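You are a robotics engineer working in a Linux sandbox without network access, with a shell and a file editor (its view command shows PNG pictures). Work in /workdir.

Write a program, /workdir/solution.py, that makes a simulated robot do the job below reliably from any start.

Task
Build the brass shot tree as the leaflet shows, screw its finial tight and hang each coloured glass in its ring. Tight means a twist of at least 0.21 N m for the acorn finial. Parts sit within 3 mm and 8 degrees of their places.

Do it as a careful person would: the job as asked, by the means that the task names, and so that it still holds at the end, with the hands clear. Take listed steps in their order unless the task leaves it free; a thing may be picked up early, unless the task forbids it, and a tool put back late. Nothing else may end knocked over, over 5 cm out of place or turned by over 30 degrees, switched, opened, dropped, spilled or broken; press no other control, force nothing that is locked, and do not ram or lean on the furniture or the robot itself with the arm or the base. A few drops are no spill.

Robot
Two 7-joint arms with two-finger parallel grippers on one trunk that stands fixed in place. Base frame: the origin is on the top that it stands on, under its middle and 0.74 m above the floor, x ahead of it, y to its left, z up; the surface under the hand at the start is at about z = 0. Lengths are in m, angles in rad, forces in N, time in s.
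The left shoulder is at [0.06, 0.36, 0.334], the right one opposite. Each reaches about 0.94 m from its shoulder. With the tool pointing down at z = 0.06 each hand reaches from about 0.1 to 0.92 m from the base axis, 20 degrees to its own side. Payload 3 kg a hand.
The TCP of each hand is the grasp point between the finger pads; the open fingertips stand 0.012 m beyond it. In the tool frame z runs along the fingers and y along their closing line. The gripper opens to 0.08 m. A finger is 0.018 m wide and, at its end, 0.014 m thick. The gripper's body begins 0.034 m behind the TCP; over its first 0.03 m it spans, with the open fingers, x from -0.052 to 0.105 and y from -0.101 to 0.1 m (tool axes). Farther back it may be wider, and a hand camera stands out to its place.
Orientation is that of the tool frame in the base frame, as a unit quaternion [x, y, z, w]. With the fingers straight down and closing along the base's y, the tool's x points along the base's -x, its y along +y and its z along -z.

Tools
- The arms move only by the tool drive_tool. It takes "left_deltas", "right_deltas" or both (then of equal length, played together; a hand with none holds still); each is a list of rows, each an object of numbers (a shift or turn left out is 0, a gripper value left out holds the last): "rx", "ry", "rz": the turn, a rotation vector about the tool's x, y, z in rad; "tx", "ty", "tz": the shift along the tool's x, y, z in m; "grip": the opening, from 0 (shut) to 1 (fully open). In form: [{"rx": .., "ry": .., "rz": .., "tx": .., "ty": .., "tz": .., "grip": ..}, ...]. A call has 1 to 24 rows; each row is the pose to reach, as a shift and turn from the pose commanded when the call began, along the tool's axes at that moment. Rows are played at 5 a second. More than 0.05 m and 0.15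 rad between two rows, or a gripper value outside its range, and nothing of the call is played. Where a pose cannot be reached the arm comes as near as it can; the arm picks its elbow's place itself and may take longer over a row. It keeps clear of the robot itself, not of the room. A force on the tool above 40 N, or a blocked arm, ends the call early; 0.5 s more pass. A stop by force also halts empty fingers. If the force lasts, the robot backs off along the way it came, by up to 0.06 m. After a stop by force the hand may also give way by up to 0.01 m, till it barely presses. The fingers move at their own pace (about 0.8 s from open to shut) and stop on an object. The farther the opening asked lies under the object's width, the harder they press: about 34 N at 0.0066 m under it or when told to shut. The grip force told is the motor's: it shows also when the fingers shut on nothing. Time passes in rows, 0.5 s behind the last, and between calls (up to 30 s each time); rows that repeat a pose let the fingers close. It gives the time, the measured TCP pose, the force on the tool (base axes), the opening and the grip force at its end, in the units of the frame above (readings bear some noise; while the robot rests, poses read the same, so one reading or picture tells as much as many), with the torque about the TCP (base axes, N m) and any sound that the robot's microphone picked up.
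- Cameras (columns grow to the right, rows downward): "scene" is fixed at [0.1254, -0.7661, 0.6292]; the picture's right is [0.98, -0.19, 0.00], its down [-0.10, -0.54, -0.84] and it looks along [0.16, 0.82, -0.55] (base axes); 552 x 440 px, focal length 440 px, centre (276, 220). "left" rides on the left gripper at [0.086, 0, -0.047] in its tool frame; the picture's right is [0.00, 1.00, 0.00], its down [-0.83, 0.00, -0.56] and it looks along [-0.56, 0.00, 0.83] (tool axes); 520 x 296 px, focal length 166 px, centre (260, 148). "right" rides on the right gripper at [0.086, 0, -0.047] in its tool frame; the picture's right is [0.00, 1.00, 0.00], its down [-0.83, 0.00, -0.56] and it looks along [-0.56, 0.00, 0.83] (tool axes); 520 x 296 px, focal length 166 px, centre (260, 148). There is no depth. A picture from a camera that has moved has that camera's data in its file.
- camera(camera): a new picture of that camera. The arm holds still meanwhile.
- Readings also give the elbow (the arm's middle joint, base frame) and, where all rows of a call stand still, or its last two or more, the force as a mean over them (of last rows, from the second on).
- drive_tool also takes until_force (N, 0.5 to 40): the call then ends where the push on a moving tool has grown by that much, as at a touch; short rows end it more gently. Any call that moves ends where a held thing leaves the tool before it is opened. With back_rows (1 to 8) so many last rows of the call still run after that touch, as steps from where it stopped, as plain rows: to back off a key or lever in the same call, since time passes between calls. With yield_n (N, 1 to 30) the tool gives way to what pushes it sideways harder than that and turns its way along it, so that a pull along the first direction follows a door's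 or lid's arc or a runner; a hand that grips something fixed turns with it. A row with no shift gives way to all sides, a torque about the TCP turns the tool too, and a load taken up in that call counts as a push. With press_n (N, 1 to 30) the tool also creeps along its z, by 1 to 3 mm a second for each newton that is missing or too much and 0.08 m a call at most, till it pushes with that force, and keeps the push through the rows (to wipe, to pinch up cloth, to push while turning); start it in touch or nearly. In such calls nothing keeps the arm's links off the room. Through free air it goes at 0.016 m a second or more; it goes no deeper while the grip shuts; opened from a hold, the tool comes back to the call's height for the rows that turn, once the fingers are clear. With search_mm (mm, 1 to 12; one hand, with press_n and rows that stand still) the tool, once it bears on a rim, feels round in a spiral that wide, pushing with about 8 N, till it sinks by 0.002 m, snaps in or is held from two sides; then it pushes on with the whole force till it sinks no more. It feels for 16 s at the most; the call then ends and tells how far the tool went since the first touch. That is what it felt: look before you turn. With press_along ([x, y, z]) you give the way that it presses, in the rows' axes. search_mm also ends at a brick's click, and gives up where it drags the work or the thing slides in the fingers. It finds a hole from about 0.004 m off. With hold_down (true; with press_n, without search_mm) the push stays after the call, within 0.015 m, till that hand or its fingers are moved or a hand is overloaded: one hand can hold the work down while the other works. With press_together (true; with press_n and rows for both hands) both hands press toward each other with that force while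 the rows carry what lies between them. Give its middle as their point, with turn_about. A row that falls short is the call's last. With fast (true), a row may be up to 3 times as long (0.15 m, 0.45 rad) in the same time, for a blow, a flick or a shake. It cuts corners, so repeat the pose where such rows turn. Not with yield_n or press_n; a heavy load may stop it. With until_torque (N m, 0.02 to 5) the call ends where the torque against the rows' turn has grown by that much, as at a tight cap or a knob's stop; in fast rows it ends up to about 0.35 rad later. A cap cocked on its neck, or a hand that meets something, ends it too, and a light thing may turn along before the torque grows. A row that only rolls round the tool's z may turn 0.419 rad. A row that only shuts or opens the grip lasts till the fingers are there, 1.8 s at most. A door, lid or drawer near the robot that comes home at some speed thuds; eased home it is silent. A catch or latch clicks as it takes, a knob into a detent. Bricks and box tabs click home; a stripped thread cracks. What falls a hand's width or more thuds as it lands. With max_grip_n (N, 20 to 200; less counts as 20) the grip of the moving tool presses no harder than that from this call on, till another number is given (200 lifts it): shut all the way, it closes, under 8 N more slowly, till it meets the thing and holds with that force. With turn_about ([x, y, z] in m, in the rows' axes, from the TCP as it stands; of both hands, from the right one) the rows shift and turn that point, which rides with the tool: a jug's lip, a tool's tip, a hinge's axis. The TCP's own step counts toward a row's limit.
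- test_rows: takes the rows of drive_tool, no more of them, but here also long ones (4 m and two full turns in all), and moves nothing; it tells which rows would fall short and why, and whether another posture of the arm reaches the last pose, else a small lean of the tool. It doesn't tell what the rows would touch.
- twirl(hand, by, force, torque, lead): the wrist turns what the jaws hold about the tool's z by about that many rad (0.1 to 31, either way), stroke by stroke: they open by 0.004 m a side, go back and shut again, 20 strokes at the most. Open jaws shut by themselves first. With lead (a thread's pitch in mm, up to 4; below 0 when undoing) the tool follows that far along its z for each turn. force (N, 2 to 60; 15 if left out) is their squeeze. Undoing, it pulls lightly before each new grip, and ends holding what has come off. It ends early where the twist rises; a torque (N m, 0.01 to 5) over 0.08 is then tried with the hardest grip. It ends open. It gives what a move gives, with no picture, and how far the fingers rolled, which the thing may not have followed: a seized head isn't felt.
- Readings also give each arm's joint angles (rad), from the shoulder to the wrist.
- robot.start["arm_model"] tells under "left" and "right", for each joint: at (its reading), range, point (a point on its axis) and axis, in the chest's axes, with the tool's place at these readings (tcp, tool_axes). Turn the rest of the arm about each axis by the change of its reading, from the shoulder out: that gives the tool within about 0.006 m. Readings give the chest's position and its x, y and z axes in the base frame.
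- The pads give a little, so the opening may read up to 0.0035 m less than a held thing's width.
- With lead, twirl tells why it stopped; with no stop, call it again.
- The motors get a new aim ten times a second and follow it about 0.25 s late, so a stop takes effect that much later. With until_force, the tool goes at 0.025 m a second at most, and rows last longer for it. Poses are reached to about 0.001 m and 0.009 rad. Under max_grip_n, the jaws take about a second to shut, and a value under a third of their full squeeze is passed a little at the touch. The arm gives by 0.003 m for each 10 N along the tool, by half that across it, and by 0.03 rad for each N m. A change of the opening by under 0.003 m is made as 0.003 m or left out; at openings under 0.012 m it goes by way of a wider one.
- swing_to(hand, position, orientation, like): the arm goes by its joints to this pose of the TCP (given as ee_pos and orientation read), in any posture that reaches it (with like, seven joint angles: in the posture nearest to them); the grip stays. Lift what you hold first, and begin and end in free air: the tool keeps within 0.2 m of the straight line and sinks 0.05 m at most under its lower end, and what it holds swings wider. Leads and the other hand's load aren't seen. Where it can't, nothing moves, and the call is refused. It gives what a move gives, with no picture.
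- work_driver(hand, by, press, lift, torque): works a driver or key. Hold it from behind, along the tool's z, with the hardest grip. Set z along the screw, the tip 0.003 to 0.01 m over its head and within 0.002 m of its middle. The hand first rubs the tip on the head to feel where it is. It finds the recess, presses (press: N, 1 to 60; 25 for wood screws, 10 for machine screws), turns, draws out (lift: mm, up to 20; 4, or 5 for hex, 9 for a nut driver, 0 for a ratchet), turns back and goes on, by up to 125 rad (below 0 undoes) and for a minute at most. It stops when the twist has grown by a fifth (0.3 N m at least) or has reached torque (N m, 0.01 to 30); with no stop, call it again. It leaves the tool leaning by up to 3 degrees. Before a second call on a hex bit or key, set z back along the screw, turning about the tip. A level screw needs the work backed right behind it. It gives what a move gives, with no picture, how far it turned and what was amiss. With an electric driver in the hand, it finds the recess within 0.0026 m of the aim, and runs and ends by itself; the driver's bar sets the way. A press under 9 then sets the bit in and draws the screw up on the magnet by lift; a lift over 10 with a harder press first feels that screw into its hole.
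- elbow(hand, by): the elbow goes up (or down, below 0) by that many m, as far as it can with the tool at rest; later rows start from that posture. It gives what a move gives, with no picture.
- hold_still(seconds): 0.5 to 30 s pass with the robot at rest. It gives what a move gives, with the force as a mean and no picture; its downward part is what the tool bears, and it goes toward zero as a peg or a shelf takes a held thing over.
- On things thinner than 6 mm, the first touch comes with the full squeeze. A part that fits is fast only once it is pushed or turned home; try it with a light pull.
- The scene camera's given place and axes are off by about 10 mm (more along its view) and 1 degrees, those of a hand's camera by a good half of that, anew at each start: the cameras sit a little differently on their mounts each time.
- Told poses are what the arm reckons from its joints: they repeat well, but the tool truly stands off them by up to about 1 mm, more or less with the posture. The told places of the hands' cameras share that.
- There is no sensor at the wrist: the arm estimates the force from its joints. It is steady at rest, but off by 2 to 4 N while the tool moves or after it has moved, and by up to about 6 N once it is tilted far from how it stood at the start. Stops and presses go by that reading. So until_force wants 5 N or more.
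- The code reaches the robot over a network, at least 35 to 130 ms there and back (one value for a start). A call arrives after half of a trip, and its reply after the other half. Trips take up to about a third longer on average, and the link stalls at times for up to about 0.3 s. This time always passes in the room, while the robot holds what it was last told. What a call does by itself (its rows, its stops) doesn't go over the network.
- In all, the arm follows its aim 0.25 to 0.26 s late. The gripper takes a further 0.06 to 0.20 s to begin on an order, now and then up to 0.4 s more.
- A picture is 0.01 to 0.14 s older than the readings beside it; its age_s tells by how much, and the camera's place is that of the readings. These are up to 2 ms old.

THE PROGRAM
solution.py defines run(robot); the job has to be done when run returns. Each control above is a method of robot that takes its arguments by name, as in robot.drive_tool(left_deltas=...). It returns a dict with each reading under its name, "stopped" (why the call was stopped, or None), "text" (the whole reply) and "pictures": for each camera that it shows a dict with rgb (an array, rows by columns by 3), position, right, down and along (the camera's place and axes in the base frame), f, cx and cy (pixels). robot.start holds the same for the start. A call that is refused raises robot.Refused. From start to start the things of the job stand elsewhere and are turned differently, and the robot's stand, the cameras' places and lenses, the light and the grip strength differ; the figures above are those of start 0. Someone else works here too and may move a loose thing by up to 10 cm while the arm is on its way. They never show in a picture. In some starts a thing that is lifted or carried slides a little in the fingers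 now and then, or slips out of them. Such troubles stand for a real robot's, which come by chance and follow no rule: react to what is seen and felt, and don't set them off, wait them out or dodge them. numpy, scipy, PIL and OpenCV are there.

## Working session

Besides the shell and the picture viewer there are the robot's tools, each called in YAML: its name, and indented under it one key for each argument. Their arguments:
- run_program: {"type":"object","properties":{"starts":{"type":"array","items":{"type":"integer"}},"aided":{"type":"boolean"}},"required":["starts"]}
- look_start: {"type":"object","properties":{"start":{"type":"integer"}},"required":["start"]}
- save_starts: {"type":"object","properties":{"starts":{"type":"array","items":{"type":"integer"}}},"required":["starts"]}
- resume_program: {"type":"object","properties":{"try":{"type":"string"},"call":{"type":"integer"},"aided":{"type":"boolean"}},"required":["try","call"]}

Start 0 reads:
clock: 0.0
left_ee_pos: [0.6362, 0.1835, 0.3401]
left_orientation: [0.0, 1.0, 0.0, 0.0]
left_contact_force: [0.0, 0.0, 0.0]
left_torque: [0.0, 0.0, 0.0]
left_finger_gap: 0.08
left_finger_force: 0.0
left_joint angles: [0.225, 0.159, 0.075, 1.845, -0.014, 1.138, 0.305]
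left_elbow: [0.1859, 0.325, 0.633]
right_ee_pos: [0.5267, -0.3139, 0.3251]
right_orientation: [0.0, 1.0, 0.0, 0.0]
right_contact_force: [0.0, 0.0, 0.0]
right_torque: [0.0, 0.0, 0.0]
right_finger_gap: 0.08
right_finger_force: 0.0
right_joint angles: [0.023, -0.227, 0.072, 2.34, 0.019, 1.026, 0.084]
right_elbow: [0.069, -0.3538, 0.6601]
chest position: [-0.0002, 0.0002, 0.3339]
chest axes: [[1.0, 0.0, 0.0], [0.0, 1.0, 0.0], [0.0, 0.0, 1.0]]
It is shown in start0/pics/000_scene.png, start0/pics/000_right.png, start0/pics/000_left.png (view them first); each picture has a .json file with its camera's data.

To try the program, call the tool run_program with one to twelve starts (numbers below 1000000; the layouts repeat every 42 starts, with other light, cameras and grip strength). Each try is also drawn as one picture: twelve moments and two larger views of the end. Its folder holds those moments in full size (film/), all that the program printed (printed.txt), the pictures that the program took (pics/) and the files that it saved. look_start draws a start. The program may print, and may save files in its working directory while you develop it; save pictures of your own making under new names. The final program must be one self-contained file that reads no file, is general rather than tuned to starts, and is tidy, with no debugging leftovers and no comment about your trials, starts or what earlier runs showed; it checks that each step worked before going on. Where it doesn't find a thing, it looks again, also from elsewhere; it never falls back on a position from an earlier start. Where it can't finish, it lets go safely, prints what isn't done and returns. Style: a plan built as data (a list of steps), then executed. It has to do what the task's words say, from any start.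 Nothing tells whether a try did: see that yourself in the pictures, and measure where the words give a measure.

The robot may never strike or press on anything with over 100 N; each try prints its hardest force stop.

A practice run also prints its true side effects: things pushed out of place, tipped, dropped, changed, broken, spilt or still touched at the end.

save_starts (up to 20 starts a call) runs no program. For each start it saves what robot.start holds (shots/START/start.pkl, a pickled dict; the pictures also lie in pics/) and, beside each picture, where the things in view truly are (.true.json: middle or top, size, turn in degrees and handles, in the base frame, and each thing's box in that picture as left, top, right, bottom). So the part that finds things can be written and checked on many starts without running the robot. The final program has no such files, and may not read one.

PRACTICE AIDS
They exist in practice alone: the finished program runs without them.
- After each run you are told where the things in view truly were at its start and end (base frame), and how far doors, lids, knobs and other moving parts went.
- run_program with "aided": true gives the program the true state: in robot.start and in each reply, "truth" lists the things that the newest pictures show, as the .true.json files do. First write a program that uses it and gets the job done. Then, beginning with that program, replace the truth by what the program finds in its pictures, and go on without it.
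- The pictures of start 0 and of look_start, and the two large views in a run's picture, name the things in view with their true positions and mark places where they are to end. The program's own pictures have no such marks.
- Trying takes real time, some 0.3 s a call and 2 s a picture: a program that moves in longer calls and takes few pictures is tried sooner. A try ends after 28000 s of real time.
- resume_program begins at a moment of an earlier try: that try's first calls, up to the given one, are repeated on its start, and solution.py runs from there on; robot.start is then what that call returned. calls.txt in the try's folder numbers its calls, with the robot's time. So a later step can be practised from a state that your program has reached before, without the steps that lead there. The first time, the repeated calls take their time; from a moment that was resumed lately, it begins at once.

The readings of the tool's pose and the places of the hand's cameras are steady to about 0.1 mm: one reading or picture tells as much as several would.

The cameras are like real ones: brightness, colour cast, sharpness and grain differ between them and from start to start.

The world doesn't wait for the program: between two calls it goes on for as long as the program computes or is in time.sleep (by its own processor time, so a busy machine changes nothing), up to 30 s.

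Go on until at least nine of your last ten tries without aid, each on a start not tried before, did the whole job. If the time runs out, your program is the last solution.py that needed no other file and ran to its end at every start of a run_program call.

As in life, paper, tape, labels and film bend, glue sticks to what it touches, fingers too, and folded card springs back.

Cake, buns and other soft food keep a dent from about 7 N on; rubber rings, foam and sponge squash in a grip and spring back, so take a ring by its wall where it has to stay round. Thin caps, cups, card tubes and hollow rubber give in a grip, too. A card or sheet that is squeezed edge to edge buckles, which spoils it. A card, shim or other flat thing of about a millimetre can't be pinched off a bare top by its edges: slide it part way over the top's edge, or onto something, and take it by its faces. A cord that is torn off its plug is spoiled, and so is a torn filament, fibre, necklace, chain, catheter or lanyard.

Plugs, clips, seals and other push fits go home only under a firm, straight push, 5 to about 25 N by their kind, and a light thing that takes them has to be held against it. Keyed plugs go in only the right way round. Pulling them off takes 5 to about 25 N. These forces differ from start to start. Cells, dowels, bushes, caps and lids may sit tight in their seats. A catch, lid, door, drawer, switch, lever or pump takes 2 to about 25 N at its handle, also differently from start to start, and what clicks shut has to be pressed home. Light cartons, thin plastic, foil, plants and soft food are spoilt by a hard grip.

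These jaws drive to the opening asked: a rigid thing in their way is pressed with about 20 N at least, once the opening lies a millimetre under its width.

```bash
cd /workdir; ls -laR . | head -50; for f in start0/pics/*.json; do echo $f; cat $f; echo; done; nproc; free -g
```

```text
.:
total 16
drwxr-xr-x  4 agent agent 4096 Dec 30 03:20 .
drwxr-xr-x 22 root  root  4096 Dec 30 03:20 ..
drwxr-xr-x  2 agent agent 4096 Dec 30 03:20 pics
drwxr-xr-x  3 agent agent 4096 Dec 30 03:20 start0

./pics:
total 8
drwxr-xr-x 2 agent agent 4096 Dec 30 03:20 .
drwxr-xr-x 4 agent agent 4096 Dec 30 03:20 ..

./start0:
total 12
drwxr-xr-x 3 agent agent 4096 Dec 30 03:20 .
drwxr-xr-x 4 agent agent 4096 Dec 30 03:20 ..
drwxr-xr-x 2 agent agent 4096 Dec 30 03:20 pics

./start0/pics:
total 812
drwxr-xr-x 2 agent agent   4096 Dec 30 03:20 .
drwxr-xr-x 3 agent agent   4096 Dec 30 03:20 ..
-rw-r--r-- 1 agent agent    195 Jan  1  1970 000_left.json
-rw-r--r-- 1 agent agent 215998 Jan  1  1970 000_left.png
-rw-r--r-- 1 agent agent    196 Jan  1  1970 000_right.json
-rw-r--r-- 1 agent agent 209312 Jan  1  1970 000_right.png
-rw-r--r-- 1 agent agent    197 Jan  1  1970 000_scene.json
-rw-r--r-- 1 agent agent 378898 Jan  1  1970 000_scene.png
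start0/pics/000_left.json
{"position": [0.5501, 0.1832, 0.3884], "right": [0.0005, 1.0, -0.0005], "down": [0.8265, -0.0002, 0.563], "along": [0.563, -0.0006, -0.8265], "f": 165.8, "cx": 260.0, "cy": 148.0, "age_s": 0.112}
start0/pics/000_right.json
{"position": [0.4415, -0.3138, 0.372], "right": [0.0008, 1.0, 0.0002], "down": [0.8267, -0.0007, 0.5627], "along": [0.5627, -0.0003, -0.8267], "f": 165.8, "cx": 260.0, "cy": 148.0, "age_s": 0.119}
start0/pics/000_scene.json
{"position": [0.1254, -0.7661, 0.6292], "right": [0.982, -0.1891, 0.0], "down": [-0.1031, -0.5355, -0.8382], "along": [0.1585, 0.8231, -0.5454], "f": 440.4, "cx": 276.0, "cy": 220.0, "age_s": 0.13}
2
               total        used        free      shared  buff/cache   available
Mem:               3           0           3           0           0           3
Swap:              0           0           0
```

View /workdir/start0/pics/000_scene.png

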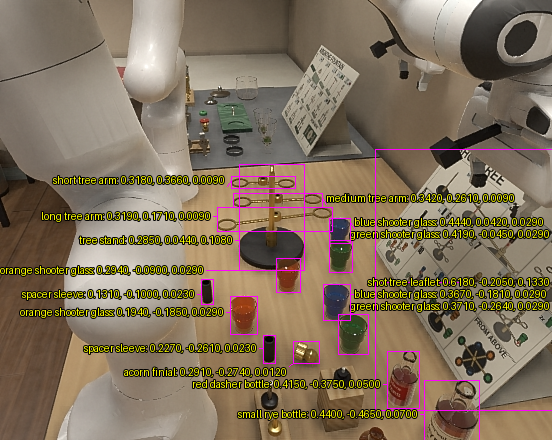

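View /workdir/start0/pics/000_right.png

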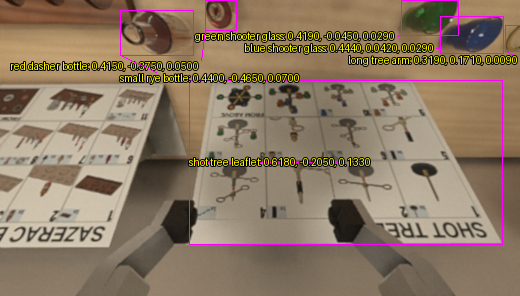

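View /workdir/start0/pics/000_left.png

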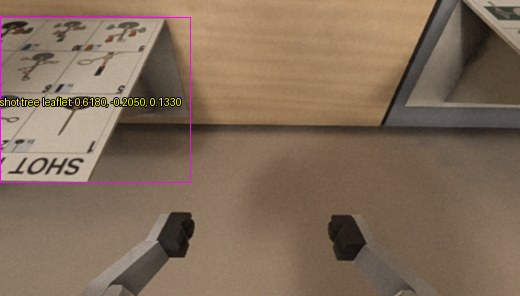

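save_starts:
  starts: [0,1,2,3,4,5,6,7,8,9,10,11,12,13,14,15,16,17,18,19]

```text
shots/0: start.pkl, pics/000_scene.true.json, pics/000_right.true.json, pics/000_left.true.json
shots/1: start.pkl, pics/000_scene.true.json, pics/000_right.true.json, pics/000_left.true.json
shots/2: start.pkl, pics/000_scene.true.json, pics/000_right.true.json, pics/000_left.true.json
shots/3: start.pkl, pics/000_scene.true.json, pics/000_right.true.json, pics/000_left.true.json
shots/4: start.pkl, pics/000_scene.true.json, pics/000_right.true.json, pics/000_left.true.json
shots/5: start.pkl, pics/000_scene.true.json, pics/000_right.true.json, pics/000_left.true.json
shots/6: start.pkl, pics/000_scene.true.json, pics/000_right.true.json, pics/000_left.true.json
shots/7: start.pkl, pics/000_scene.true.json, pics/000_right.true.json, pics/000_left.true.json
shots/8: start.pkl, pics/000_scene.true.json, pics/000_right.true.json, pics/000_left.true.json
shots/9: start.pkl, pics/000_scene.true.json, pics/000_right.true.json, pics/000_left.true.json
shots/10: start.pkl, pics/000_scene.true.json, pics/000_right.true.json, pics/000_left.true.json
shots/11: start.pkl, pics/000_scene.true.json, pics/000_right.true.json, pics/000_left.true.json
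shots/12: start.pkl, pics/000_scene.true.json, pics/000_right.true.json, pics/000_left.true.json
shots/13: start.pkl, pics/000_scene.true.json, pics/000_right.true.json, pics/000_left.true.json
shots/14: start.pkl, pics/000_scene.true.json, pics/000_right.true.json, pics/000_left.true.json
shots/15: start.pkl, pics/000_scene.true.json, pics/000_right.true.json, pics/000_left.true.json
shots/16: start.pkl, pics/000_scene.true.json, pics/000_right.true.json, pics/000_left.true.json
shots/17: start.pkl, pics/000_scene.true.json, pics/000_right.true.json, pics/000_left.true.json
shots/18: start.pkl, pics/000_scene.true.json, pics/000_right.true.json, pics/000_left.true.json
shots/19: start.pkl, pics/000_scene.true.json, pics/000_right.true.json, pics/000_left.true.json
```

```bash
cd /workdir; ls shots/0 shots/0/pics; cat shots/0/pics/000_scene.true.json; echo; python3 -c "
import pickle
d=pickle.load(open('shots/0/start.pkl','rb'))
for k,v in d.items():
    if k=='pictures':
        for kk,vv in v.items(): print(kk,{a:(b.shape if a=='rgb' else b) for a,b in vv.items()})
    else: print(k,v)
"; python3 -c "import numpy, scipy, cv2, PIL; print(numpy.__version__, scipy.__version__, cv2.__version__)"; python3 --version; pip list 2>/dev/null
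```

```text
shots/0:
pics
start.pkl

shots/0/pics:
000_left.json
000_left.png
000_left.true.json
000_right.json
000_right.png
000_right.true.json
000_scene.json
000_scene.png
000_scene.true.json
{"time_s": 0.0, "things": [{"name": "tree stand", "centre": [0.285, 0.044, 0.108], "size": [0.15, 0.15, 0.216], "yaw": -88.0, "tilt": 0, "foot_top_z": [0.0, 0.216], "box": [239, 164, 304, 270]}, {"name": "long tree arm", "centre": [0.319, 0.171, 0.009], "size": [0.302, 0.049, 0.018], "yaw": 4.0, "tilt": 0, "foot_top_z": [0.0, 0.018], "box": [217, 207, 332, 231]}, {"name": "spacer sleeve", "centre": [0.227, -0.261, 0.023], "size": [0.021, 0.02, 0.046], "yaw": -113.0, "tilt": 0, "foot_top_z": [0.0, 0.046], "box": [263, 335, 275, 363]}, {"name": "green shooter glass", "centre": [0.371, -0.264, 0.029], "size": [0.048, 0.048, 0.058], "yaw": 120.0, "tilt": 0, "foot_top_z": [0.0, 0.058], "box": [338, 314, 368, 354]}, {"name": "green shooter glass", "centre": [0.419, -0.045, 0.029], "size": [0.048, 0.048, 0.058], "yaw": 44.0, "tilt": 0, "foot_top_z": [0.0, 0.058], "box": [329, 240, 352, 272]}, {"name": "medium tree arm", "centre": [0.342, 0.261, 0.009], "size": [0.244, 0.049, 0.018], "yaw": -4.0, "tilt": 0, "foot_top_z": [0.0, 0.018], "box": [233, 193, 322, 207]}, {"name": "spacer sleeve", "centre": [0.131, -0.1, 0.023], "size": [0.021, 0.02, 0.046], "yaw": 7.0, "tilt": 0, "foot_top_z": [0.0, 0.046], "box": [201, 279, 213, 304]}, {"name": "orange shooter glass", "centre": [0.194, -0.185, 0.029], "size": [0.048, 0.048, 0.058], "yaw": 144.0, "tilt": 0, "foot_top_z": [0.0, 0.058], "box": [230, 296, 257, 334]}, {"name": "orange shooter glass", "centre": [0.294, -0.09, 0.029], "size": [0.048, 0.048, 0.058], "yaw": 90.0, "tilt": 0, "foot_top_z": [0.0, 0.058], "box": [276, 258, 300, 292]}, {"name":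 "short tree arm", "centre": [0.318, 0.366, 0.009], "size": [0.186, 0.049, 0.018], "yaw": -11.0, "tilt": 0, "foot_top_z": [0.0, 0.018], "box": [231, 176, 295, 188]}, {"name": "blue shooter glass", "centre": [0.367, -0.181, 0.029], "size": [0.048, 0.048, 0.058], "yaw": 99.0, "tilt": 0, "foot_top_z": [0.0, 0.058], "box": [323, 284, 350, 320]}, {"name": "blue shooter glass", "centre": [0.444, 0.042, 0.029], "size": [0.048, 0.048, 0.058], "yaw": -43.0, "tilt": 0, "foot_top_z": [0.0, 0.058], "box": [329, 218, 350, 243]}, {"name": "acorn finial", "centre": [0.291, -0.274, 0.012], "size": [0.028, 0.028, 0.042], "yaw": -30.0, "tilt": 103, "foot_top_z": [-0.006, 0.03], "box": [293, 341, 319, 363]}, {"name": "shot tree leaflet", "centre": [0.618, -0.205, 0.133], "size": [0.42, 0.193, 0.265], "yaw": -90.0, "tilt": 0, "foot_top_z": [0.0, 0.265], "box": [375, 149, 552, 410]}, {"name": "red dasher bottle", "centre": [0.415, -0.375, 0.05], "size": [0.038, 0.038, 0.1], "yaw": -90.0, "tilt": 0, "foot_top_z": [0.0, 0.1], "box": [387, 351, 419, 408]}, {"name": "small rye bottle", "centre": [0.44, -0.465, 0.07], "size": [0.052, 0.052, 0.14], "yaw": -90.0, "tilt": 0, "foot_top_z": [0.0, 0.14], "box": [424, 380, 479, 440]}]}
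stopped None
text clock: 0.0
left_ee_pos: [0.6362, 0.1835, 0.3401]
left_orientation: [0.0, 1.0, 0.0, 0.0]
left_contact_force: [0.0, 0.0, 0.0]
left_torque: [0.0, 0.0, 0.0]
left_finger_gap: 0.08
left_finger_force: 0.0
left_joint angles: [0.225, 0.159, 0.075, 1.845, -0.014, 1.138, 0.305]
left_elbow: [0.1859, 0.325, 0.633]
right_ee_pos: [0.5267, -0.3139, 0.3251]
right_orientation: [0.0, 1.0, 0.0, 0.0]
right_contact_force: [0.0, 0.0, 0.0]
right_torque: [0.0, 0.0, 0.0]
right_finger_gap: 0.08
right_finger_force: 0.0
right_joint angles: [0.023, -0.227, 0.072, 2.34, 0.019, 1.026, 0.084]
right_elbow: [0.069, -0.3538, 0.6601]
chest position: [-0.0002, 0.0002, 0.3339]
chest axes: [[1.0, 0.0, 0.0], [0.0, 1.0, 0.0], [0.0, 0.0, 1.0]]
clock 0.0
left_ee_pos [0.6362, 0.1835, 0.3401]
left_orientation [0.0, 1.0, 0.0, 0.0]
left_contact_force [0.0, 0.0, 0.0]
left_torque [0.0, 0.0, 0.0]
left_finger_gap 0.08
left_finger_force 0.0
left_joint angles [0.225, 0.159, 0.075, 1.845, -0.014, 1.138, 0.305]
left_elbow [0.1859, 0.325, 0.633]
right_ee_pos [0.5267, -0.3139, 0.3251]
right_orientation [0.0, 1.0, 0.0, 0.0]
right_contact_force [0.0, 0.0, 0.0]
right_torque [0.0, 0.0, 0.0]
right_finger_gap 0.08
right_finger_force 0.0
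right_joint angles [0.023, -0.227, 0.072, 2.34, 0.019, 1.026, 0.084]
right_elbow [0.069, -0.3538, 0.6601]
chest position [-0.0002, 0.0002, 0.3339]
chest axes [[1.0, 0.0, 0.0], [0.0, 1.0, 0.0], [0.0, 0.0, 1.0]]
scene {'position': array([ 0.1254, -0.7661,  0.6292]), 'right': array([ 0.982 , -0.1891,  0.    ]), 'down': array([-0.1031, -0.5355, -0.8382]), 'along': array([ 0.1585,  0.8231, -0.5454]), 'f': 440.4, 'cx': 276.0, 'cy': 220.0, 'age_s': 0.13, 'rgb': (440, 552, 3)}
right {'position': array([ 0.4415, -0.3138,  0.372 ]), 'right': array([8.e-04, 1.e+00, 2.e-04]), 'down': array([ 8.267e-01, -7.000e-04,  5.627e-01]), 'along': array([ 5.627e-01, -3.000e-04, -8.267e-01]), 'f': 165.8, 'cx': 260.0, 'cy': 148.0, 'age_s': 0.119, 'rgb': (296, 520, 3)}
left {'position': array([0.5501, 0.1832, 0.3884]), 'right': array([ 5.e-04,  1.e+00, -5.e-04]), 'down': array([ 8.265e-01, -2.000e-04,  5.630e-01]), 'along': array([ 5.630e-01, -6.000e-04, -8.265e-01]), 'f': 165.8, 'cx': 260.0, 'cy': 148.0, 'age_s': 0.112, 'rgb': (296, 520, 3)}
arm_model {'left': {'at': [0.22567, 0.1583, 0.07575, 1.84516, -0.01309, 1.13848, 0.30613], 'range': [[-2.86234, 2.86234], [-1.72788, 1.72788], [-2.86234, 2.86234], [0.10472, 3.03687], [-2.86234, 2.86234], [-0.57596, 3.12414], [-3.64774, 2.07694]], 'point': [[0.06, 0.36, 0.0], [0.06, 0.36, 0.0], [0.1085, 0.3489, 0.3121], [0.1863, 0.3246, 0.2991], [0.5521, 0.2102, 0.2132], [0.5521, 0.2102, 0.2132], [0.636, 0.1837, 0.1062]], 'axis': [[0.0, 0.0, -1.0], [0.2238, 0.9746, 0.0], [-0.1536, 0.0353, -0.9875], [0.2959, 0.9551, -0.0119], [-0.8659, 0.2735, 0.4188], [0.3012, 0.9536, 0.0], [-0.0002, 0.0001, 1.0]], 'slides': [False, False, False, False, False, False, False], 'tcp': [0.636, 0.1837, 0.0062], 'tool_axes': [[-1.0, -0.0001, -0.0002], [-0.0001, 1.0, -0.0001], [0.0002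, -0.0001, -1.0]]}, 'right': {'at': [0.02286, -0.22619, 0.07226, 2.34066, 0.01955, 1.02643, 0.08343], 'range': [[-2.86234, 2.86234], [-1.72788, 1.72788], [-2.86234, 2.86234], [0.10472, 3.03687], [-2.86234, 2.86234], [-0.57596, 3.12414], [-3.64774, 2.07694]], 'point': [[0.06, -0.36, 0.0], [0.06, -0.36, 0.0], [-0.0109, -0.3616, 0.308], [0.0692, -0.3538, 0.3264], [0.439, -0.3213, 0.1982], [0.439, -0.3213, 0.1982], [0.5267, -0.3139, 0.0913]], 'axis': [[0.0, 0.0, 1.0], [-0.0229, 0.9997, 0.0], [-0.2242, -0.0051, 0.9745], [-0.0932, 0.9955, -0.0162], [0.8526, 0.0714, -0.5176], [-0.0831, 0.9965, 0.0005], [0.0002, 0.0006, -1.0]], 'slides': [False, False, False, False, False, False, False], 'tcp': [0.5267, -0.3139, -0.0087], 'tool_axes': [[-1.0, 0.0001, -0.0002], [0.0001, 1.0, 0.0006], [0.0002, 0.0006, -1.0]]}}
2.3.5 1.16.1 4.12.0
Python 3.13.15
```

save_starts:
  starts: [20,21,22,23,24,25,26,27,28,29,30,31,32,33,34,35,36,37,38,39]

```text
shots/20: start.pkl, pics/000_scene.true.json, pics/000_right.true.json, pics/000_left.true.json
shots/21: start.pkl, pics/000_scene.true.json, pics/000_right.true.json, pics/000_left.true.json
shots/22: start.pkl, pics/000_scene.true.json, pics/000_right.true.json, pics/000_left.true.json
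shots/23: start.pkl, pics/000_scene.true.json, pics/000_right.true.json, pics/000_left.true.json
shots/24: start.pkl, pics/000_scene.true.json, pics/000_right.true.json, pics/000_left.true.json
shots/25: start.pkl, pics/000_scene.true.json, pics/000_right.true.json, pics/000_left.true.json
shots/26: start.pkl, pics/000_scene.true.json, pics/000_right.true.json, pics/000_left.true.json
shots/27: start.pkl, pics/000_scene.true.json, pics/000_right.true.json, pics/000_left.true.json
shots/28: start.pkl, pics/000_scene.true.json, pics/000_right.true.json, pics/000_left.true.json
shots/29: start.pkl, pics/000_scene.true.json, pics/000_right.true.json, pics/000_left.true.json
shots/30: start.pkl, pics/000_scene.true.json, pics/000_right.true.json, pics/000_left.true.json
shots/31: start.pkl, pics/000_scene.true.json, pics/000_right.true.json, pics/000_left.true.json
shots/32: start.pkl, pics/000_scene.true.json, pics/000_right.true.json, pics/000_left.true.json
shots/33: start.pkl, pics/000_scene.true.json, pics/000_right.true.json, pics/000_left.true.json
shots/34: start.pkl, pics/000_scene.true.json, pics/000_right.true.json, pics/000_left.true.json
shots/35: start.pkl, pics/000_scene.true.json, pics/000_right.true.json, pics/000_left.true.json
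shots/36: start.pkl, pics/000_scene.true.json, pics/000_right.true.json, pics/000_left.true.json
shots/37: start.pkl, pics/000_scene.true.json, pics/000_right.true.json, pics/000_left.true.json
shots/38: start.pkl, pics/000_scene.true.json, pics/000_right.true.json, pics/000_left.true.json
shots/39: start.pkl, pics/000_scene.true.json, pics/000_right.true.json, pics/000_left.true.json
```

save_starts:
  starts: [40,41,42,43]

```text
shots/40: start.pkl, pics/000_scene.true.json, pics/000_right.true.json, pics/000_left.true.json
shots/41: start.pkl, pics/000_scene.true.json, pics/000_right.true.json, pics/000_left.true.json
shots/42: start.pkl, pics/000_scene.true.json, pics/000_right.true.json, pics/000_left.true.json
shots/43: start.pkl, pics/000_scene.true.json, pics/000_right.true.json, pics/000_left.true.json
```

```bash
cd /workdir; mkdir -p dev v; cat > dev/util.py <<'E'
import pickle, json, numpy as np, cv2
def load(s): return pickle.load(open(f'/workdir/shots/{s}/start.pkl','rb'))
def truth(s):
    out=[]
    for c in ('scene','left','right'):
        for t in json.load(open(f'/workdir/shots/{s}/pics/000_{c}.true.json'))['things']:
            if not any(o['name']==t['name'] and o['centre']==t['centre'] for o in out): out.append(t)
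    return out
def save(name,rgb,scale=1):
    if scale!=1: rgb=cv2.resize(rgb,None,fx=scale,fy=scale,interpolation=cv2.INTER_CUBIC)
    cv2.imwrite('/workdir/v/'+name,rgb[...,::-1])
def grid(ims,n):
    ims=list(ims)
    h=max(i.shape[0] for i in ims); w=max(i.shape[1] for i in ims)
    ims=[np.pad(i,((0,h-i.shape[0]),(0,w-i.shape[1]),(0,0))) for i in ims]
    while len(ims)%n: ims.append(np.zeros_like(ims[0]))
    return np.vstack([np.hstack(ims[i:i+n]) for i in range(0,len(ims),n)])
E
cd dev; python3 -c "
from util import *
save('s0.png',load(0)['pictures']['scene']['rgb'],3)
for k in range(0,42,9):
    ims=[]
    for s in range(k,min(k+9,44)):
        im=load(s)['pictures']['scene']['rgb'].copy(); cv2.putText(im,str(s),(5,25),0,0.9,(255,0,0),2); ims.append(im)
    save(f'g{k}.png',grid(ims,3))
"
```

```text
(no output)
```

View /workdir/v/s0.png

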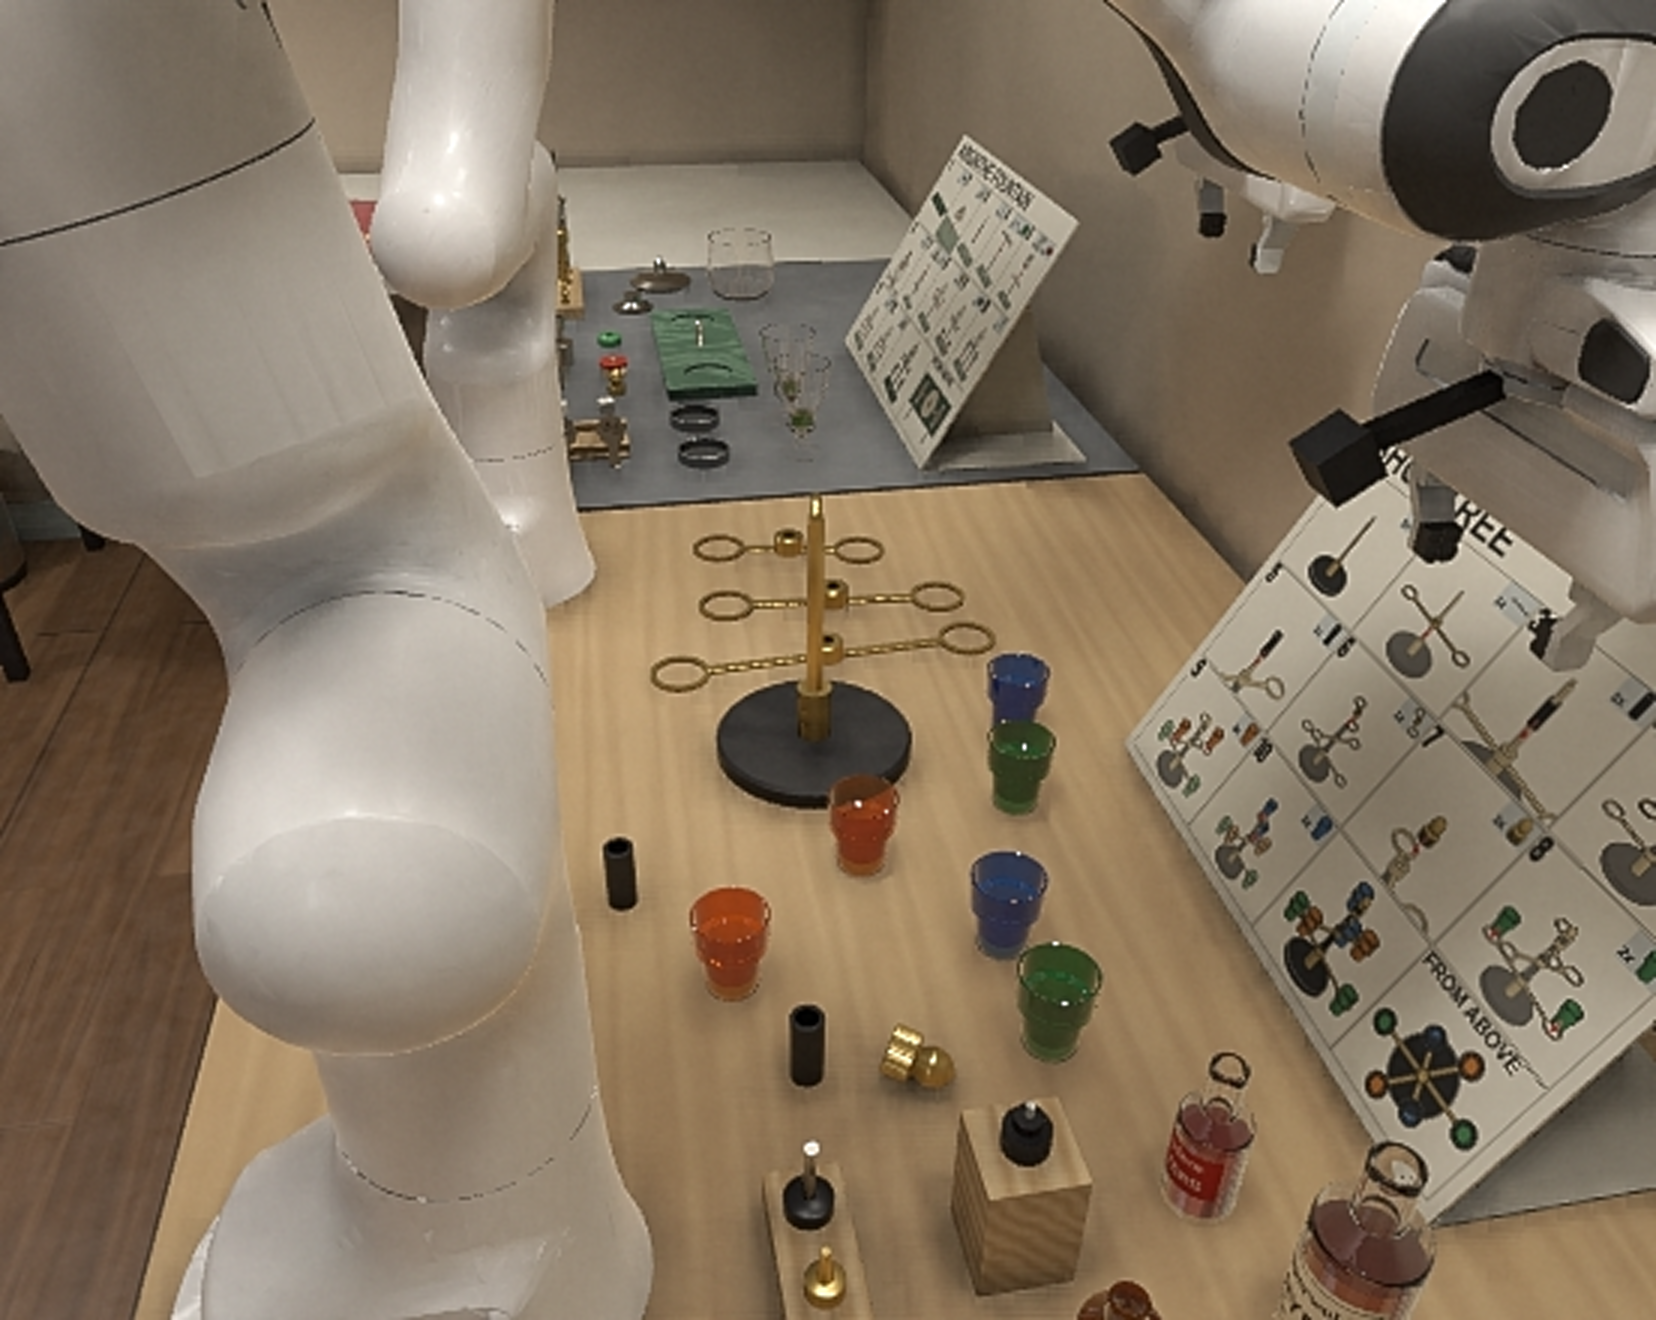

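View /workdir/v/g0.png

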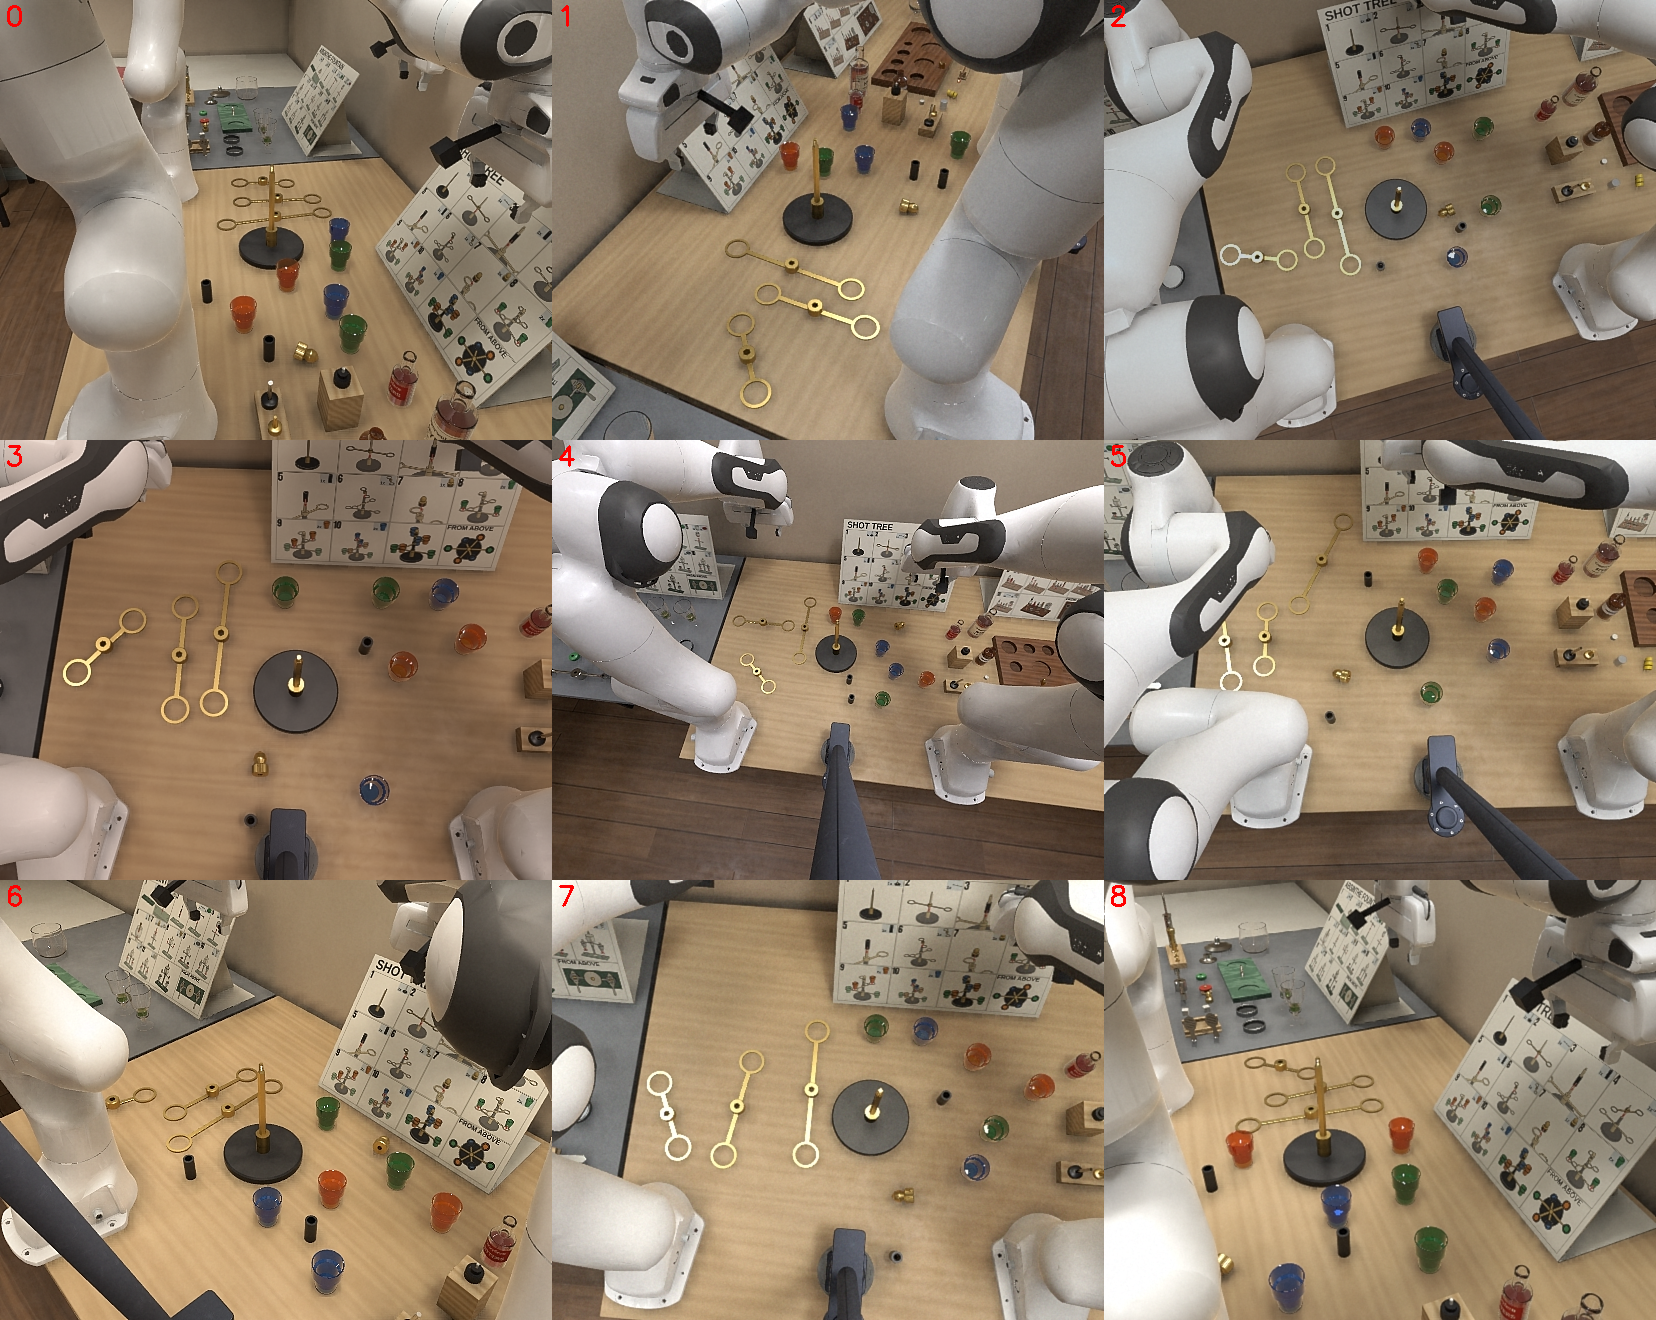

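```bash
cd /workdir/dev; python3 -c "
from util import *
import collections
D=collections.defaultdict(list)
for s in range(44):
    T=truth(s); d=load(s)
    print(s,len(T),np.round(d['pictures']['scene']['position'],2),d['pictures']['scene']['f'],d['pictures']['scene']['rgb'].shape,d['pictures']['left']['f'],d['pictures']['right']['f'],d['pictures']['left']['rgb'].shape,d['left_ee_pos'],d['right_ee_pos'],d['left_orientation'],d['chest position'])
    for t in T: D[t['name']].append(t)
for k,v in D.items():
    c=np.array([t['centre'] for t in v]); sz=np.array([t['size'] for t in v])
    print(k,len(v),c.min(0),c.max(0),sz.min(0),sz.max(0),sorted(set(t['tilt'] for t in v)),min(t['yaw'] for t in v),max(t['yaw'] for t in v), set(tuple(t.keys()) for t in v))
"
```

```text
0 16 [ 0.13 -0.77  0.63] 440.4 (440, 552, 3) 165.8 165.8 (296, 520, 3) [0.6362, 0.1835, 0.3401] [0.5267, -0.3139, 0.3251] [0.0, 1.0, 0.0, 0.0] [-0.0002, 0.0002, 0.3339]
1 16 [0.05 0.77 0.8 ] 512.5 (440, 552, 3) 165.8 165.8 (296, 520, 3) [0.5077, 0.2358, 0.3051] [0.694, -0.3608, 0.2404] [0.0, 1.0, 0.0, 0.0] [0.0001, -0.0001, 0.3341]
2 16 [0.13 0.14 1.07] 453.6 (440, 552, 3) 165.8 165.8 (296, 520, 3) [0.5732, 0.3556, 0.2969] [0.6807, -0.1368, 0.2594] [0.0, 1.0, 0.0, 0.001] [-0.0001, -0.0, 0.3342]
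3 16 [0.03 0.01 1.02] 579.6 (440, 552, 3) 165.8 165.8 (296, 520, 3) [0.479, 0.2725, 0.3058] [0.5613, -0.192, 0.3494] [0.0, 1.0, 0.0, 0.0] [0.0002, 0.0002, 0.3342]
4 16 [-0.09  0.01  0.88] 269.7 (440, 552, 3) 165.8 165.8 (296, 520, 3) [0.6168, 0.3066, 0.2804] [0.4958, -0.2247, 0.2544] [-0.001, 1.0, 0.0, 0.0] [-0.0001, -0.0002, 0.3339]
5 16 [-0.07  0.14  1.05] 469.9 (440, 552, 3) 165.8 165.8 (296, 520, 3) [0.3608, 0.3979, 0.2695] [0.4848, 0.0126, 0.3561] [0.0, 1.0, 0.0, 0.0] [-0.0001, 0.0, 0.334]
6 16 [-0.12 -0.33  0.74] 532.1 (440, 552, 3) 165.8 165.8 (296, 520, 3) [0.4536, 0.5137, 0.3488] [0.5718, 0.0717, 0.3421] [0.0, 1.0, 0.001, 0.0] [-0.0, 0.0001, 0.3339]
7 16 [0.06 0.03 1.05] 540.1 (440, 552, 3) 165.8 165.8 (296, 520, 3) [0.627, 0.2497, 0.3041] [0.5443, -0.2731, 0.2566] [0.0, 1.0, 0.0, 0.0] [-0.0, -0.0002, 0.3339]
8 16 [ 0.13 -0.74  0.66] 569.4 (440, 552, 3) 165.8 165.8 (296, 520, 3) [0.5596, 0.2272, 0.3006] [0.583, -0.2643, 0.3549] [0.0, 1.0, 0.0, 0.0] [-0.0, -0.0001, 0.334]
9 16 [-0.01 -0.    1.1 ] 585.7 (440, 552, 3) 165.8 165.8 (296, 520, 3) [0.555, 0.0747, 0.3421] [0.5547, -0.409, 0.3477] [0.0, 1.0, -0.001, 0.001] [-0.0, 0.0, 0.334]
10 16 [-0.04 -0.98  0.92] 604.4 (440, 552, 3) 165.8 165.8 (296, 520, 3) [0.5549, 0.0722, 0.3505] [0.5733, -0.3599, 0.241] [0.0, 1.0, 0.0, 0.0] [-0.0001, 0.0001, 0.3341]
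11 16 [ 0.11 -0.05  1.02] 462.5 (440, 552, 3) 165.8 165.8 (296, 520, 3) [0.5303, 0.2098, 0.25] [0.575, -0.2096, 0.3158] [0.0, 1.0, 0.0, 0.0] [0.0003, -0.0001, 0.3342]
12 16 [-0.14 -0.94  0.81] 604.4 (440, 552, 3) 165.8 165.8 (296, 520, 3) [0.5467, 0.0854, 0.2718] [0.4219, -0.3134, 0.2845] [0.0, 1.0, 0.001, -0.001] [0.0001, -0.0, 0.3339]
13 16 [-0.06  0.08  1.41] 604.4 (440, 552, 3) 165.8 165.8 (296, 520, 3) [0.4538, 0.2781, 0.3244] [0.63, -0.2034, 0.3098] [0.001, 1.0, 0.0, 0.001] [-0.0001, -0.0, 0.3341]
14 16 [0.09 0.04 1.09] 426.6 (440, 552, 3) 165.8 165.8 (296, 520, 3) [0.4855, 0.2519, 0.2728] [0.6481, -0.2061, 0.3423] [0.0, 1.0, 0.0, 0.0] [-0.0, -0.0, 0.3339]
15 16 [0.11 0.08 0.99] 533.7 (440, 552, 3) 165.8 165.8 (296, 520, 3) [0.5998, 0.3287, 0.3558] [0.6673, -0.202, 0.2752] [0.0, 1.0, 0.0, 0.0] [0.0001, 0.0, 0.3341]
16 16 [0.04 0.74 0.77] 441.7 (440, 552, 3) 165.8 165.8 (296, 520, 3) [0.441, 0.2939, 0.3175] [0.6073, -0.1206, 0.3085] [-0.001, 1.0, 0.0, -0.001] [0.0, 0.0, 0.334]
17 16 [0.03 0.08 1.03] 445.1 (440, 552, 3) 165.8 165.8 (296, 520, 3) [0.546, 0.3023, 0.2697] [0.6196, -0.133, 0.3516] [0.0, 1.0, -0.001, 0.0] [-0.0001, -0.0001, 0.3339]
18 16 [ 0.12 -0.02  1.03] 531.9 (440, 552, 3) 165.8 165.8 (296, 520, 3) [0.6189, 0.2946, 0.2607] [0.6515, -0.2055, 0.2731] [0.0, 1.0, 0.001, 0.001] [0.0001, 0.0, 0.3339]
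19 16 [ 0.07 -0.17  1.03] 397.0 (440, 552, 3) 165.8 165.8 (296, 520, 3) [0.6657, 0.1846, 0.2733] [0.5851, -0.3259, 0.273] [0.0, 1.0, 0.0, 0.0] [-0.0001, 0.0, 0.3339]
20 16 [-0.19 -0.2   0.79] 435.5 (440, 552, 3) 165.8 165.8 (296, 520, 3) [0.4468, 0.5018, 0.3164] [0.5564, 0.0633, 0.34] [-0.001, 1.0, 0.0, 0.0] [-0.0, 0.0, 0.334]
21 16 [ 0.19 -0.8   0.41] 538.6 (440, 552, 3) 165.8 165.8 (296, 520, 3) [0.5313, 0.2286, 0.3233] [0.6238, -0.272, 0.343] [-0.001, 1.0, 0.0, 0.001] [-0.0, -0.0002, 0.334]
22 16 [0.08 0.17 1.13] 477.5 (440, 552, 3) 165.8 165.8 (296, 520, 3) [0.5285, 0.4149, 0.2842] [0.5552, -0.0718, 0.3169] [-0.001, 1.0, 0.0, 0.0] [-0.0, -0.0002, 0.3341]
23 16 [ 0.07 -0.05  1.06] 521.6 (440, 552, 3) 165.8 165.8 (296, 520, 3) [0.4167, 0.5271, 0.3547] [0.635, 0.0225, 0.2848] [0.0, 1.0, 0.0, 0.0] [0.0001, -0.0001, 0.3342]
24 16 [0.01 0.02 1.08] 495.7 (440, 552, 3) 165.8 165.8 (296, 520, 3) [0.612, 0.2239, 0.3468] [0.63, -0.2721, 0.2728] [0.0, 1.0, 0.0, 0.0] [0.0, 0.0, 0.3337]
25 16 [ 0.08 -0.12  1.03] 510.8 (440, 552, 3) 165.8 165.8 (296, 520, 3) [0.5637, 0.3238, 0.2648] [0.5875, -0.1073, 0.2678] [0.0, 1.0, 0.0, 0.0] [0.0, -0.0, 0.3342]
26 16 [ 0.1  -0.61  0.71] 604.4 (440, 552, 3) 165.8 165.8 (296, 520, 3) [0.4992, 0.3984, 0.2972] [0.5936, -0.1333, 0.3547] [0.0, 1.0, 0.0, 0.0] [-0.0001, 0.0001, 0.334]
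27 16 [-0.05  0.05  1.48] 604.4 (440, 552, 3) 165.8 165.8 (296, 520, 3) [0.5426, 0.18, 0.2925] [0.6944, -0.3602, 0.2408] [0.0, 1.0, 0.0, -0.001] [0.0001, -0.0001, 0.3339]
28 16 [0.03 0.02 1.02] 423.3 (440, 552, 3) 165.8 165.8 (296, 520, 3) [0.6463, 0.2457, 0.3417] [0.5553, -0.2946, 0.2986] [0.0, 1.0, 0.0, 0.001] [0.0001, -0.0001, 0.3339]
29 16 [ 0.24 -0.62  0.63] 467.9 (440, 552, 3) 165.8 165.8 (296, 520, 3) [0.5182, 0.4267, 0.3281] [0.5577, -0.0466, 0.3145] [0.0, 1.0, 0.0, 0.0] [-0.0001, 0.0001, 0.3338]
30 16 [0.06 0.72 0.76] 451.1 (440, 552, 3) 165.8 165.8 (296, 520, 3) [0.4868, 0.2597, 0.3278] [0.5345, -0.2307, 0.2518] [-0.001, 1.0, 0.0, 0.0] [-0.0, 0.0001, 0.334]
31 16 [0.1 0.1 1.1] 530.2 (440, 552, 3) 165.8 165.8 (296, 520, 3) [0.3951, 0.5418, 0.354] [0.564, 0.0277, 0.3557] [0.0, 1.0, 0.0, 0.0] [-0.0001, 0.0001, 0.334]
32 16 [-0.   -0.84  1.08] 604.4 (440, 552, 3) 165.8 165.8 (296, 520, 3) [0.5946, 0.3466, 0.2505] [0.4858, -0.1844, 0.2953] [0.001, 1.0, 0.0, 0.0] [-0.0001, -0.0001, 0.3338]
33 16 [-0.03  0.76  0.7 ] 557.9 (440, 552, 3) 165.8 165.8 (296, 520, 3) [0.5063, 0.2409, 0.3406] [0.6162, -0.1854, 0.2673] [0.0, 1.0, 0.0, 0.0] [0.0001, 0.0001, 0.3341]
34 16 [-0.16 -0.28  0.78] 573.5 (440, 552, 3) 165.8 165.8 (296, 520, 3) [0.3932, 0.5448, 0.2996] [0.5726, 0.1034, 0.3055] [-0.001, 1.0, 0.0, 0.0] [-0.0001, 0.0001, 0.3341]
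35 16 [ 0.14 -0.1   1.03] 502.1 (440, 552, 3) 165.8 165.8 (296, 520, 3) [0.4872, 0.2118, 0.3043] [0.5585, -0.1752, 0.2967] [0.001, 1.0, 0.0, 0.001] [0.0001, -0.0, 0.3341]
36 16 [-0.12 -0.08  1.02] 440.2 (440, 552, 3) 165.8 165.8 (296, 520, 3) [0.5208, 0.2782, 0.2802] [0.5254, -0.1739, 0.2691] [0.0, 1.0, 0.0, 0.0] [0.0002, 0.0001, 0.334]
37 16 [ 0.19 -0.73  0.63] 516.4 (440, 552, 3) 165.8 165.8 (296, 520, 3) [0.6124, 0.124, 0.2987] [0.5347, -0.304, 0.3515] [0.0, 1.0, 0.0, 0.0] [-0.0, 0.0, 0.334]
38 16 [ 0.14 -0.1   1.01] 458.9 (440, 552, 3) 165.8 165.8 (296, 520, 3) [0.4346, 0.3603, 0.3497] [0.6109, -0.1203, 0.3091] [-0.002, 1.0, -0.001, 0.0] [-0.0001, -0.0, 0.334]
39 16 [-0.1  -0.35  0.72] 529.2 (440, 552, 3) 165.8 165.8 (296, 520, 3) [0.3979, 0.5409, 0.2901] [0.6181, 0.0092, 0.3529] [-0.001, 1.0, 0.0, -0.001] [-0.0001, 0.0001, 0.334]
40 16 [0.09 0.8  0.63] 457.9 (440, 552, 3) 165.8 165.8 (296, 520, 3) [0.6666, 0.2033, 0.2626] [0.5569, -0.2345, 0.3306] [0.0, 1.0, 0.0, 0.0] [0.0001, 0.0001, 0.334]
41 14 [0.   0.71 0.71] 471.7 (440, 552, 3) 165.8 165.8 (296, 520, 3) [0.4723, 0.2247, 0.3441] [0.6197, -0.1026, 0.31] [-0.001, 1.0, 0.0, -0.001] [0.0, 0.0, 0.3339]
42 16 [ 0.12 -0.67  0.77] 583.3 (440, 552, 3) 165.8 165.8 (296, 520, 3) [0.6166, 0.1712, 0.3468] [0.4765, -0.2182, 0.3293] [-0.001, 1.0, 0.0, 0.0] [0.0, -0.0, 0.334]
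43 16 [ 0.11 -0.71  0.76] 604.4 (440, 552, 3) 165.8 165.8 (296, 520, 3) [0.492, 0.2835, 0.2561] [0.6946, -0.3598, 0.2554] [0.0, 1.0, 0.001, 0.001] [-0.0, 0.0002, 0.334]
tree stand 44 [ 0.264 -0.062  0.108] [0.463 0.263 0.108] [0.15  0.15  0.216] [0.15  0.15  0.216] [0] -99.0 179.0 {('name', 'centre', 'size', 'yaw', 'tilt', 'foot_top_z', 'box')}
long tree arm 44 [0.233 0.09  0.009] [0.529 0.38  0.009] [0.302 0.049 0.018] [0.302 0.049 0.018] [0] -25.0 180.0 {('name', 'centre', 'size', 'yaw', 'tilt', 'foot_top_z', 'box')}
spacer sleeve 87 [ 0.032 -0.332  0.023] [0.5   0.497 0.023] [0.021 0.02  0.046] [0.021 0.02  0.046] [0] -178.0 178.0 {('name', 'centre', 'size', 'yaw', 'tilt', 'foot_top_z', 'box')}
green shooter glass 86 [ 0.073 -0.327  0.029] [0.526 0.218 0.029] [0.048 0.048 0.058] [0.048 0.048 0.058] [0] -173.0 174.0 {('name', 'centre', 'size', 'yaw', 'tilt', 'foot_top_z', 'box')}
medium tree arm 44 [0.203 0.196 0.009] [0.447 0.471 0.009] [0.244 0.049 0.018] [0.244 0.049 0.018] [0] -174.0 177.0 {('name', 'centre', 'size', 'yaw', 'tilt', 'foot_top_z', 'box')}
orange shooter glass 84 [ 0.014 -0.343  0.029] [0.525 0.148 0.029] [0.048 0.048 0.058] [0.048 0.048 0.058] [0] -180.0 180.0 {('name', 'centre', 'size', 'yaw', 'tilt', 'foot_top_z', 'box')}
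short tree arm 42 [0.205 0.274 0.009] [0.511 0.588 0.009] [0.186 0.049 0.018] [0.186 0.049 0.018] [0] -175.0 175.0 {('name', 'centre', 'size', 'yaw', 'tilt', 'foot_top_z', 'box')}
blue shooter glass 85 [ 0.046 -0.315  0.029] [0.53  0.236 0.029] [0.048 0.048 0.058] [0.048 0.048 0.058] [0] -165.0 177.0 {('name', 'centre', 'size', 'yaw', 'tilt', 'foot_top_z', 'box')}
acorn finial 42 [ 0.095 -0.337  0.012] [0.53  0.265 0.012] [0.028 0.028 0.042] [0.028 0.028 0.042] [101, 103] -169.0 179.0 {('name', 'centre', 'size', 'yaw', 'tilt', 'foot_top_z', 'box')}
shot tree leaflet 43 [ 0.563 -0.205  0.133] [0.674 0.111 0.133] [0.42  0.193 0.265] [0.42  0.193 0.265] [0] -95.0 -85.0 {('name', 'centre', 'size', 'yaw', 'tilt', 'foot_top_z', 'box')}
red dasher bottle 37 [ 0.365 -0.425  0.05 ] [ 0.465 -0.175  0.05 ] [0.038 0.038 0.1  ] [0.038 0.038 0.1  ] [0] -90.0 -90.0 {('name', 'centre', 'size', 'yaw', 'tilt', 'foot_top_z', 'box')}
small rye bottle 19 [ 0.39  -0.515  0.07 ] [ 0.49  -0.415  0.07 ] [0.052 0.052 0.14 ] [0.052 0.052 0.14 ] [0] -90.0 -90.0 {('name', 'centre', 'size', 'yaw', 'tilt', 'foot_top_z', 'box'), ('name', 'centre', 'size', 'yaw', 'tilt', 'foot_top_z')}
mist pump 18 [ 0.26  -0.435  0.057] [ 0.36  -0.185  0.057] [0.024 0.024 0.102] [0.024 0.024 0.102] [0] -90.0 -90.0 {('name', 'centre', 'size', 'yaw', 'tilt', 'foot_top_z', 'box')}
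absinthe glass 16 [0.37  0.545 0.053] [0.42  0.795 0.053] [0.062 0.06  0.105] [0.062 0.06  0.105] [0] -90.0 -90.0 {('name', 'centre', 'size', 'yaw', 'tilt', 'foot_top_z', 'box'), ('name', 'centre', 'size', 'yaw', 'tilt', 'foot_top_z')}
pewter saucer 5 [0.31  0.645 0.007] [0.31  0.795 0.007] [0.058 0.058 0.014] [0.058 0.058 0.014] [0] -90.0 -90.0 {('name', 'centre', 'size', 'yaw', 'tilt', 'foot_top_z', 'box'), ('name', 'centre', 'size', 'yaw', 'tilt', 'foot_top_z')}
pump holder 5 [ 0.31  -0.435  0.039] [ 0.36  -0.385  0.039] [0.05  0.05  0.078] [0.05  0.05  0.078] [0] -90.0 -90.0 {('name', 'centre', 'size', 'yaw', 'tilt', 'foot_top_z', 'box')}
fountain leaflet 1 [0.584 0.68  0.133] [0.584 0.68  0.133] [0.42  0.193 0.265] [0.42  0.193 0.265] [0] -90.0 -90.0 {('name', 'centre', 'size', 'yaw', 'tilt', 'foot_top_z', 'box')}
```

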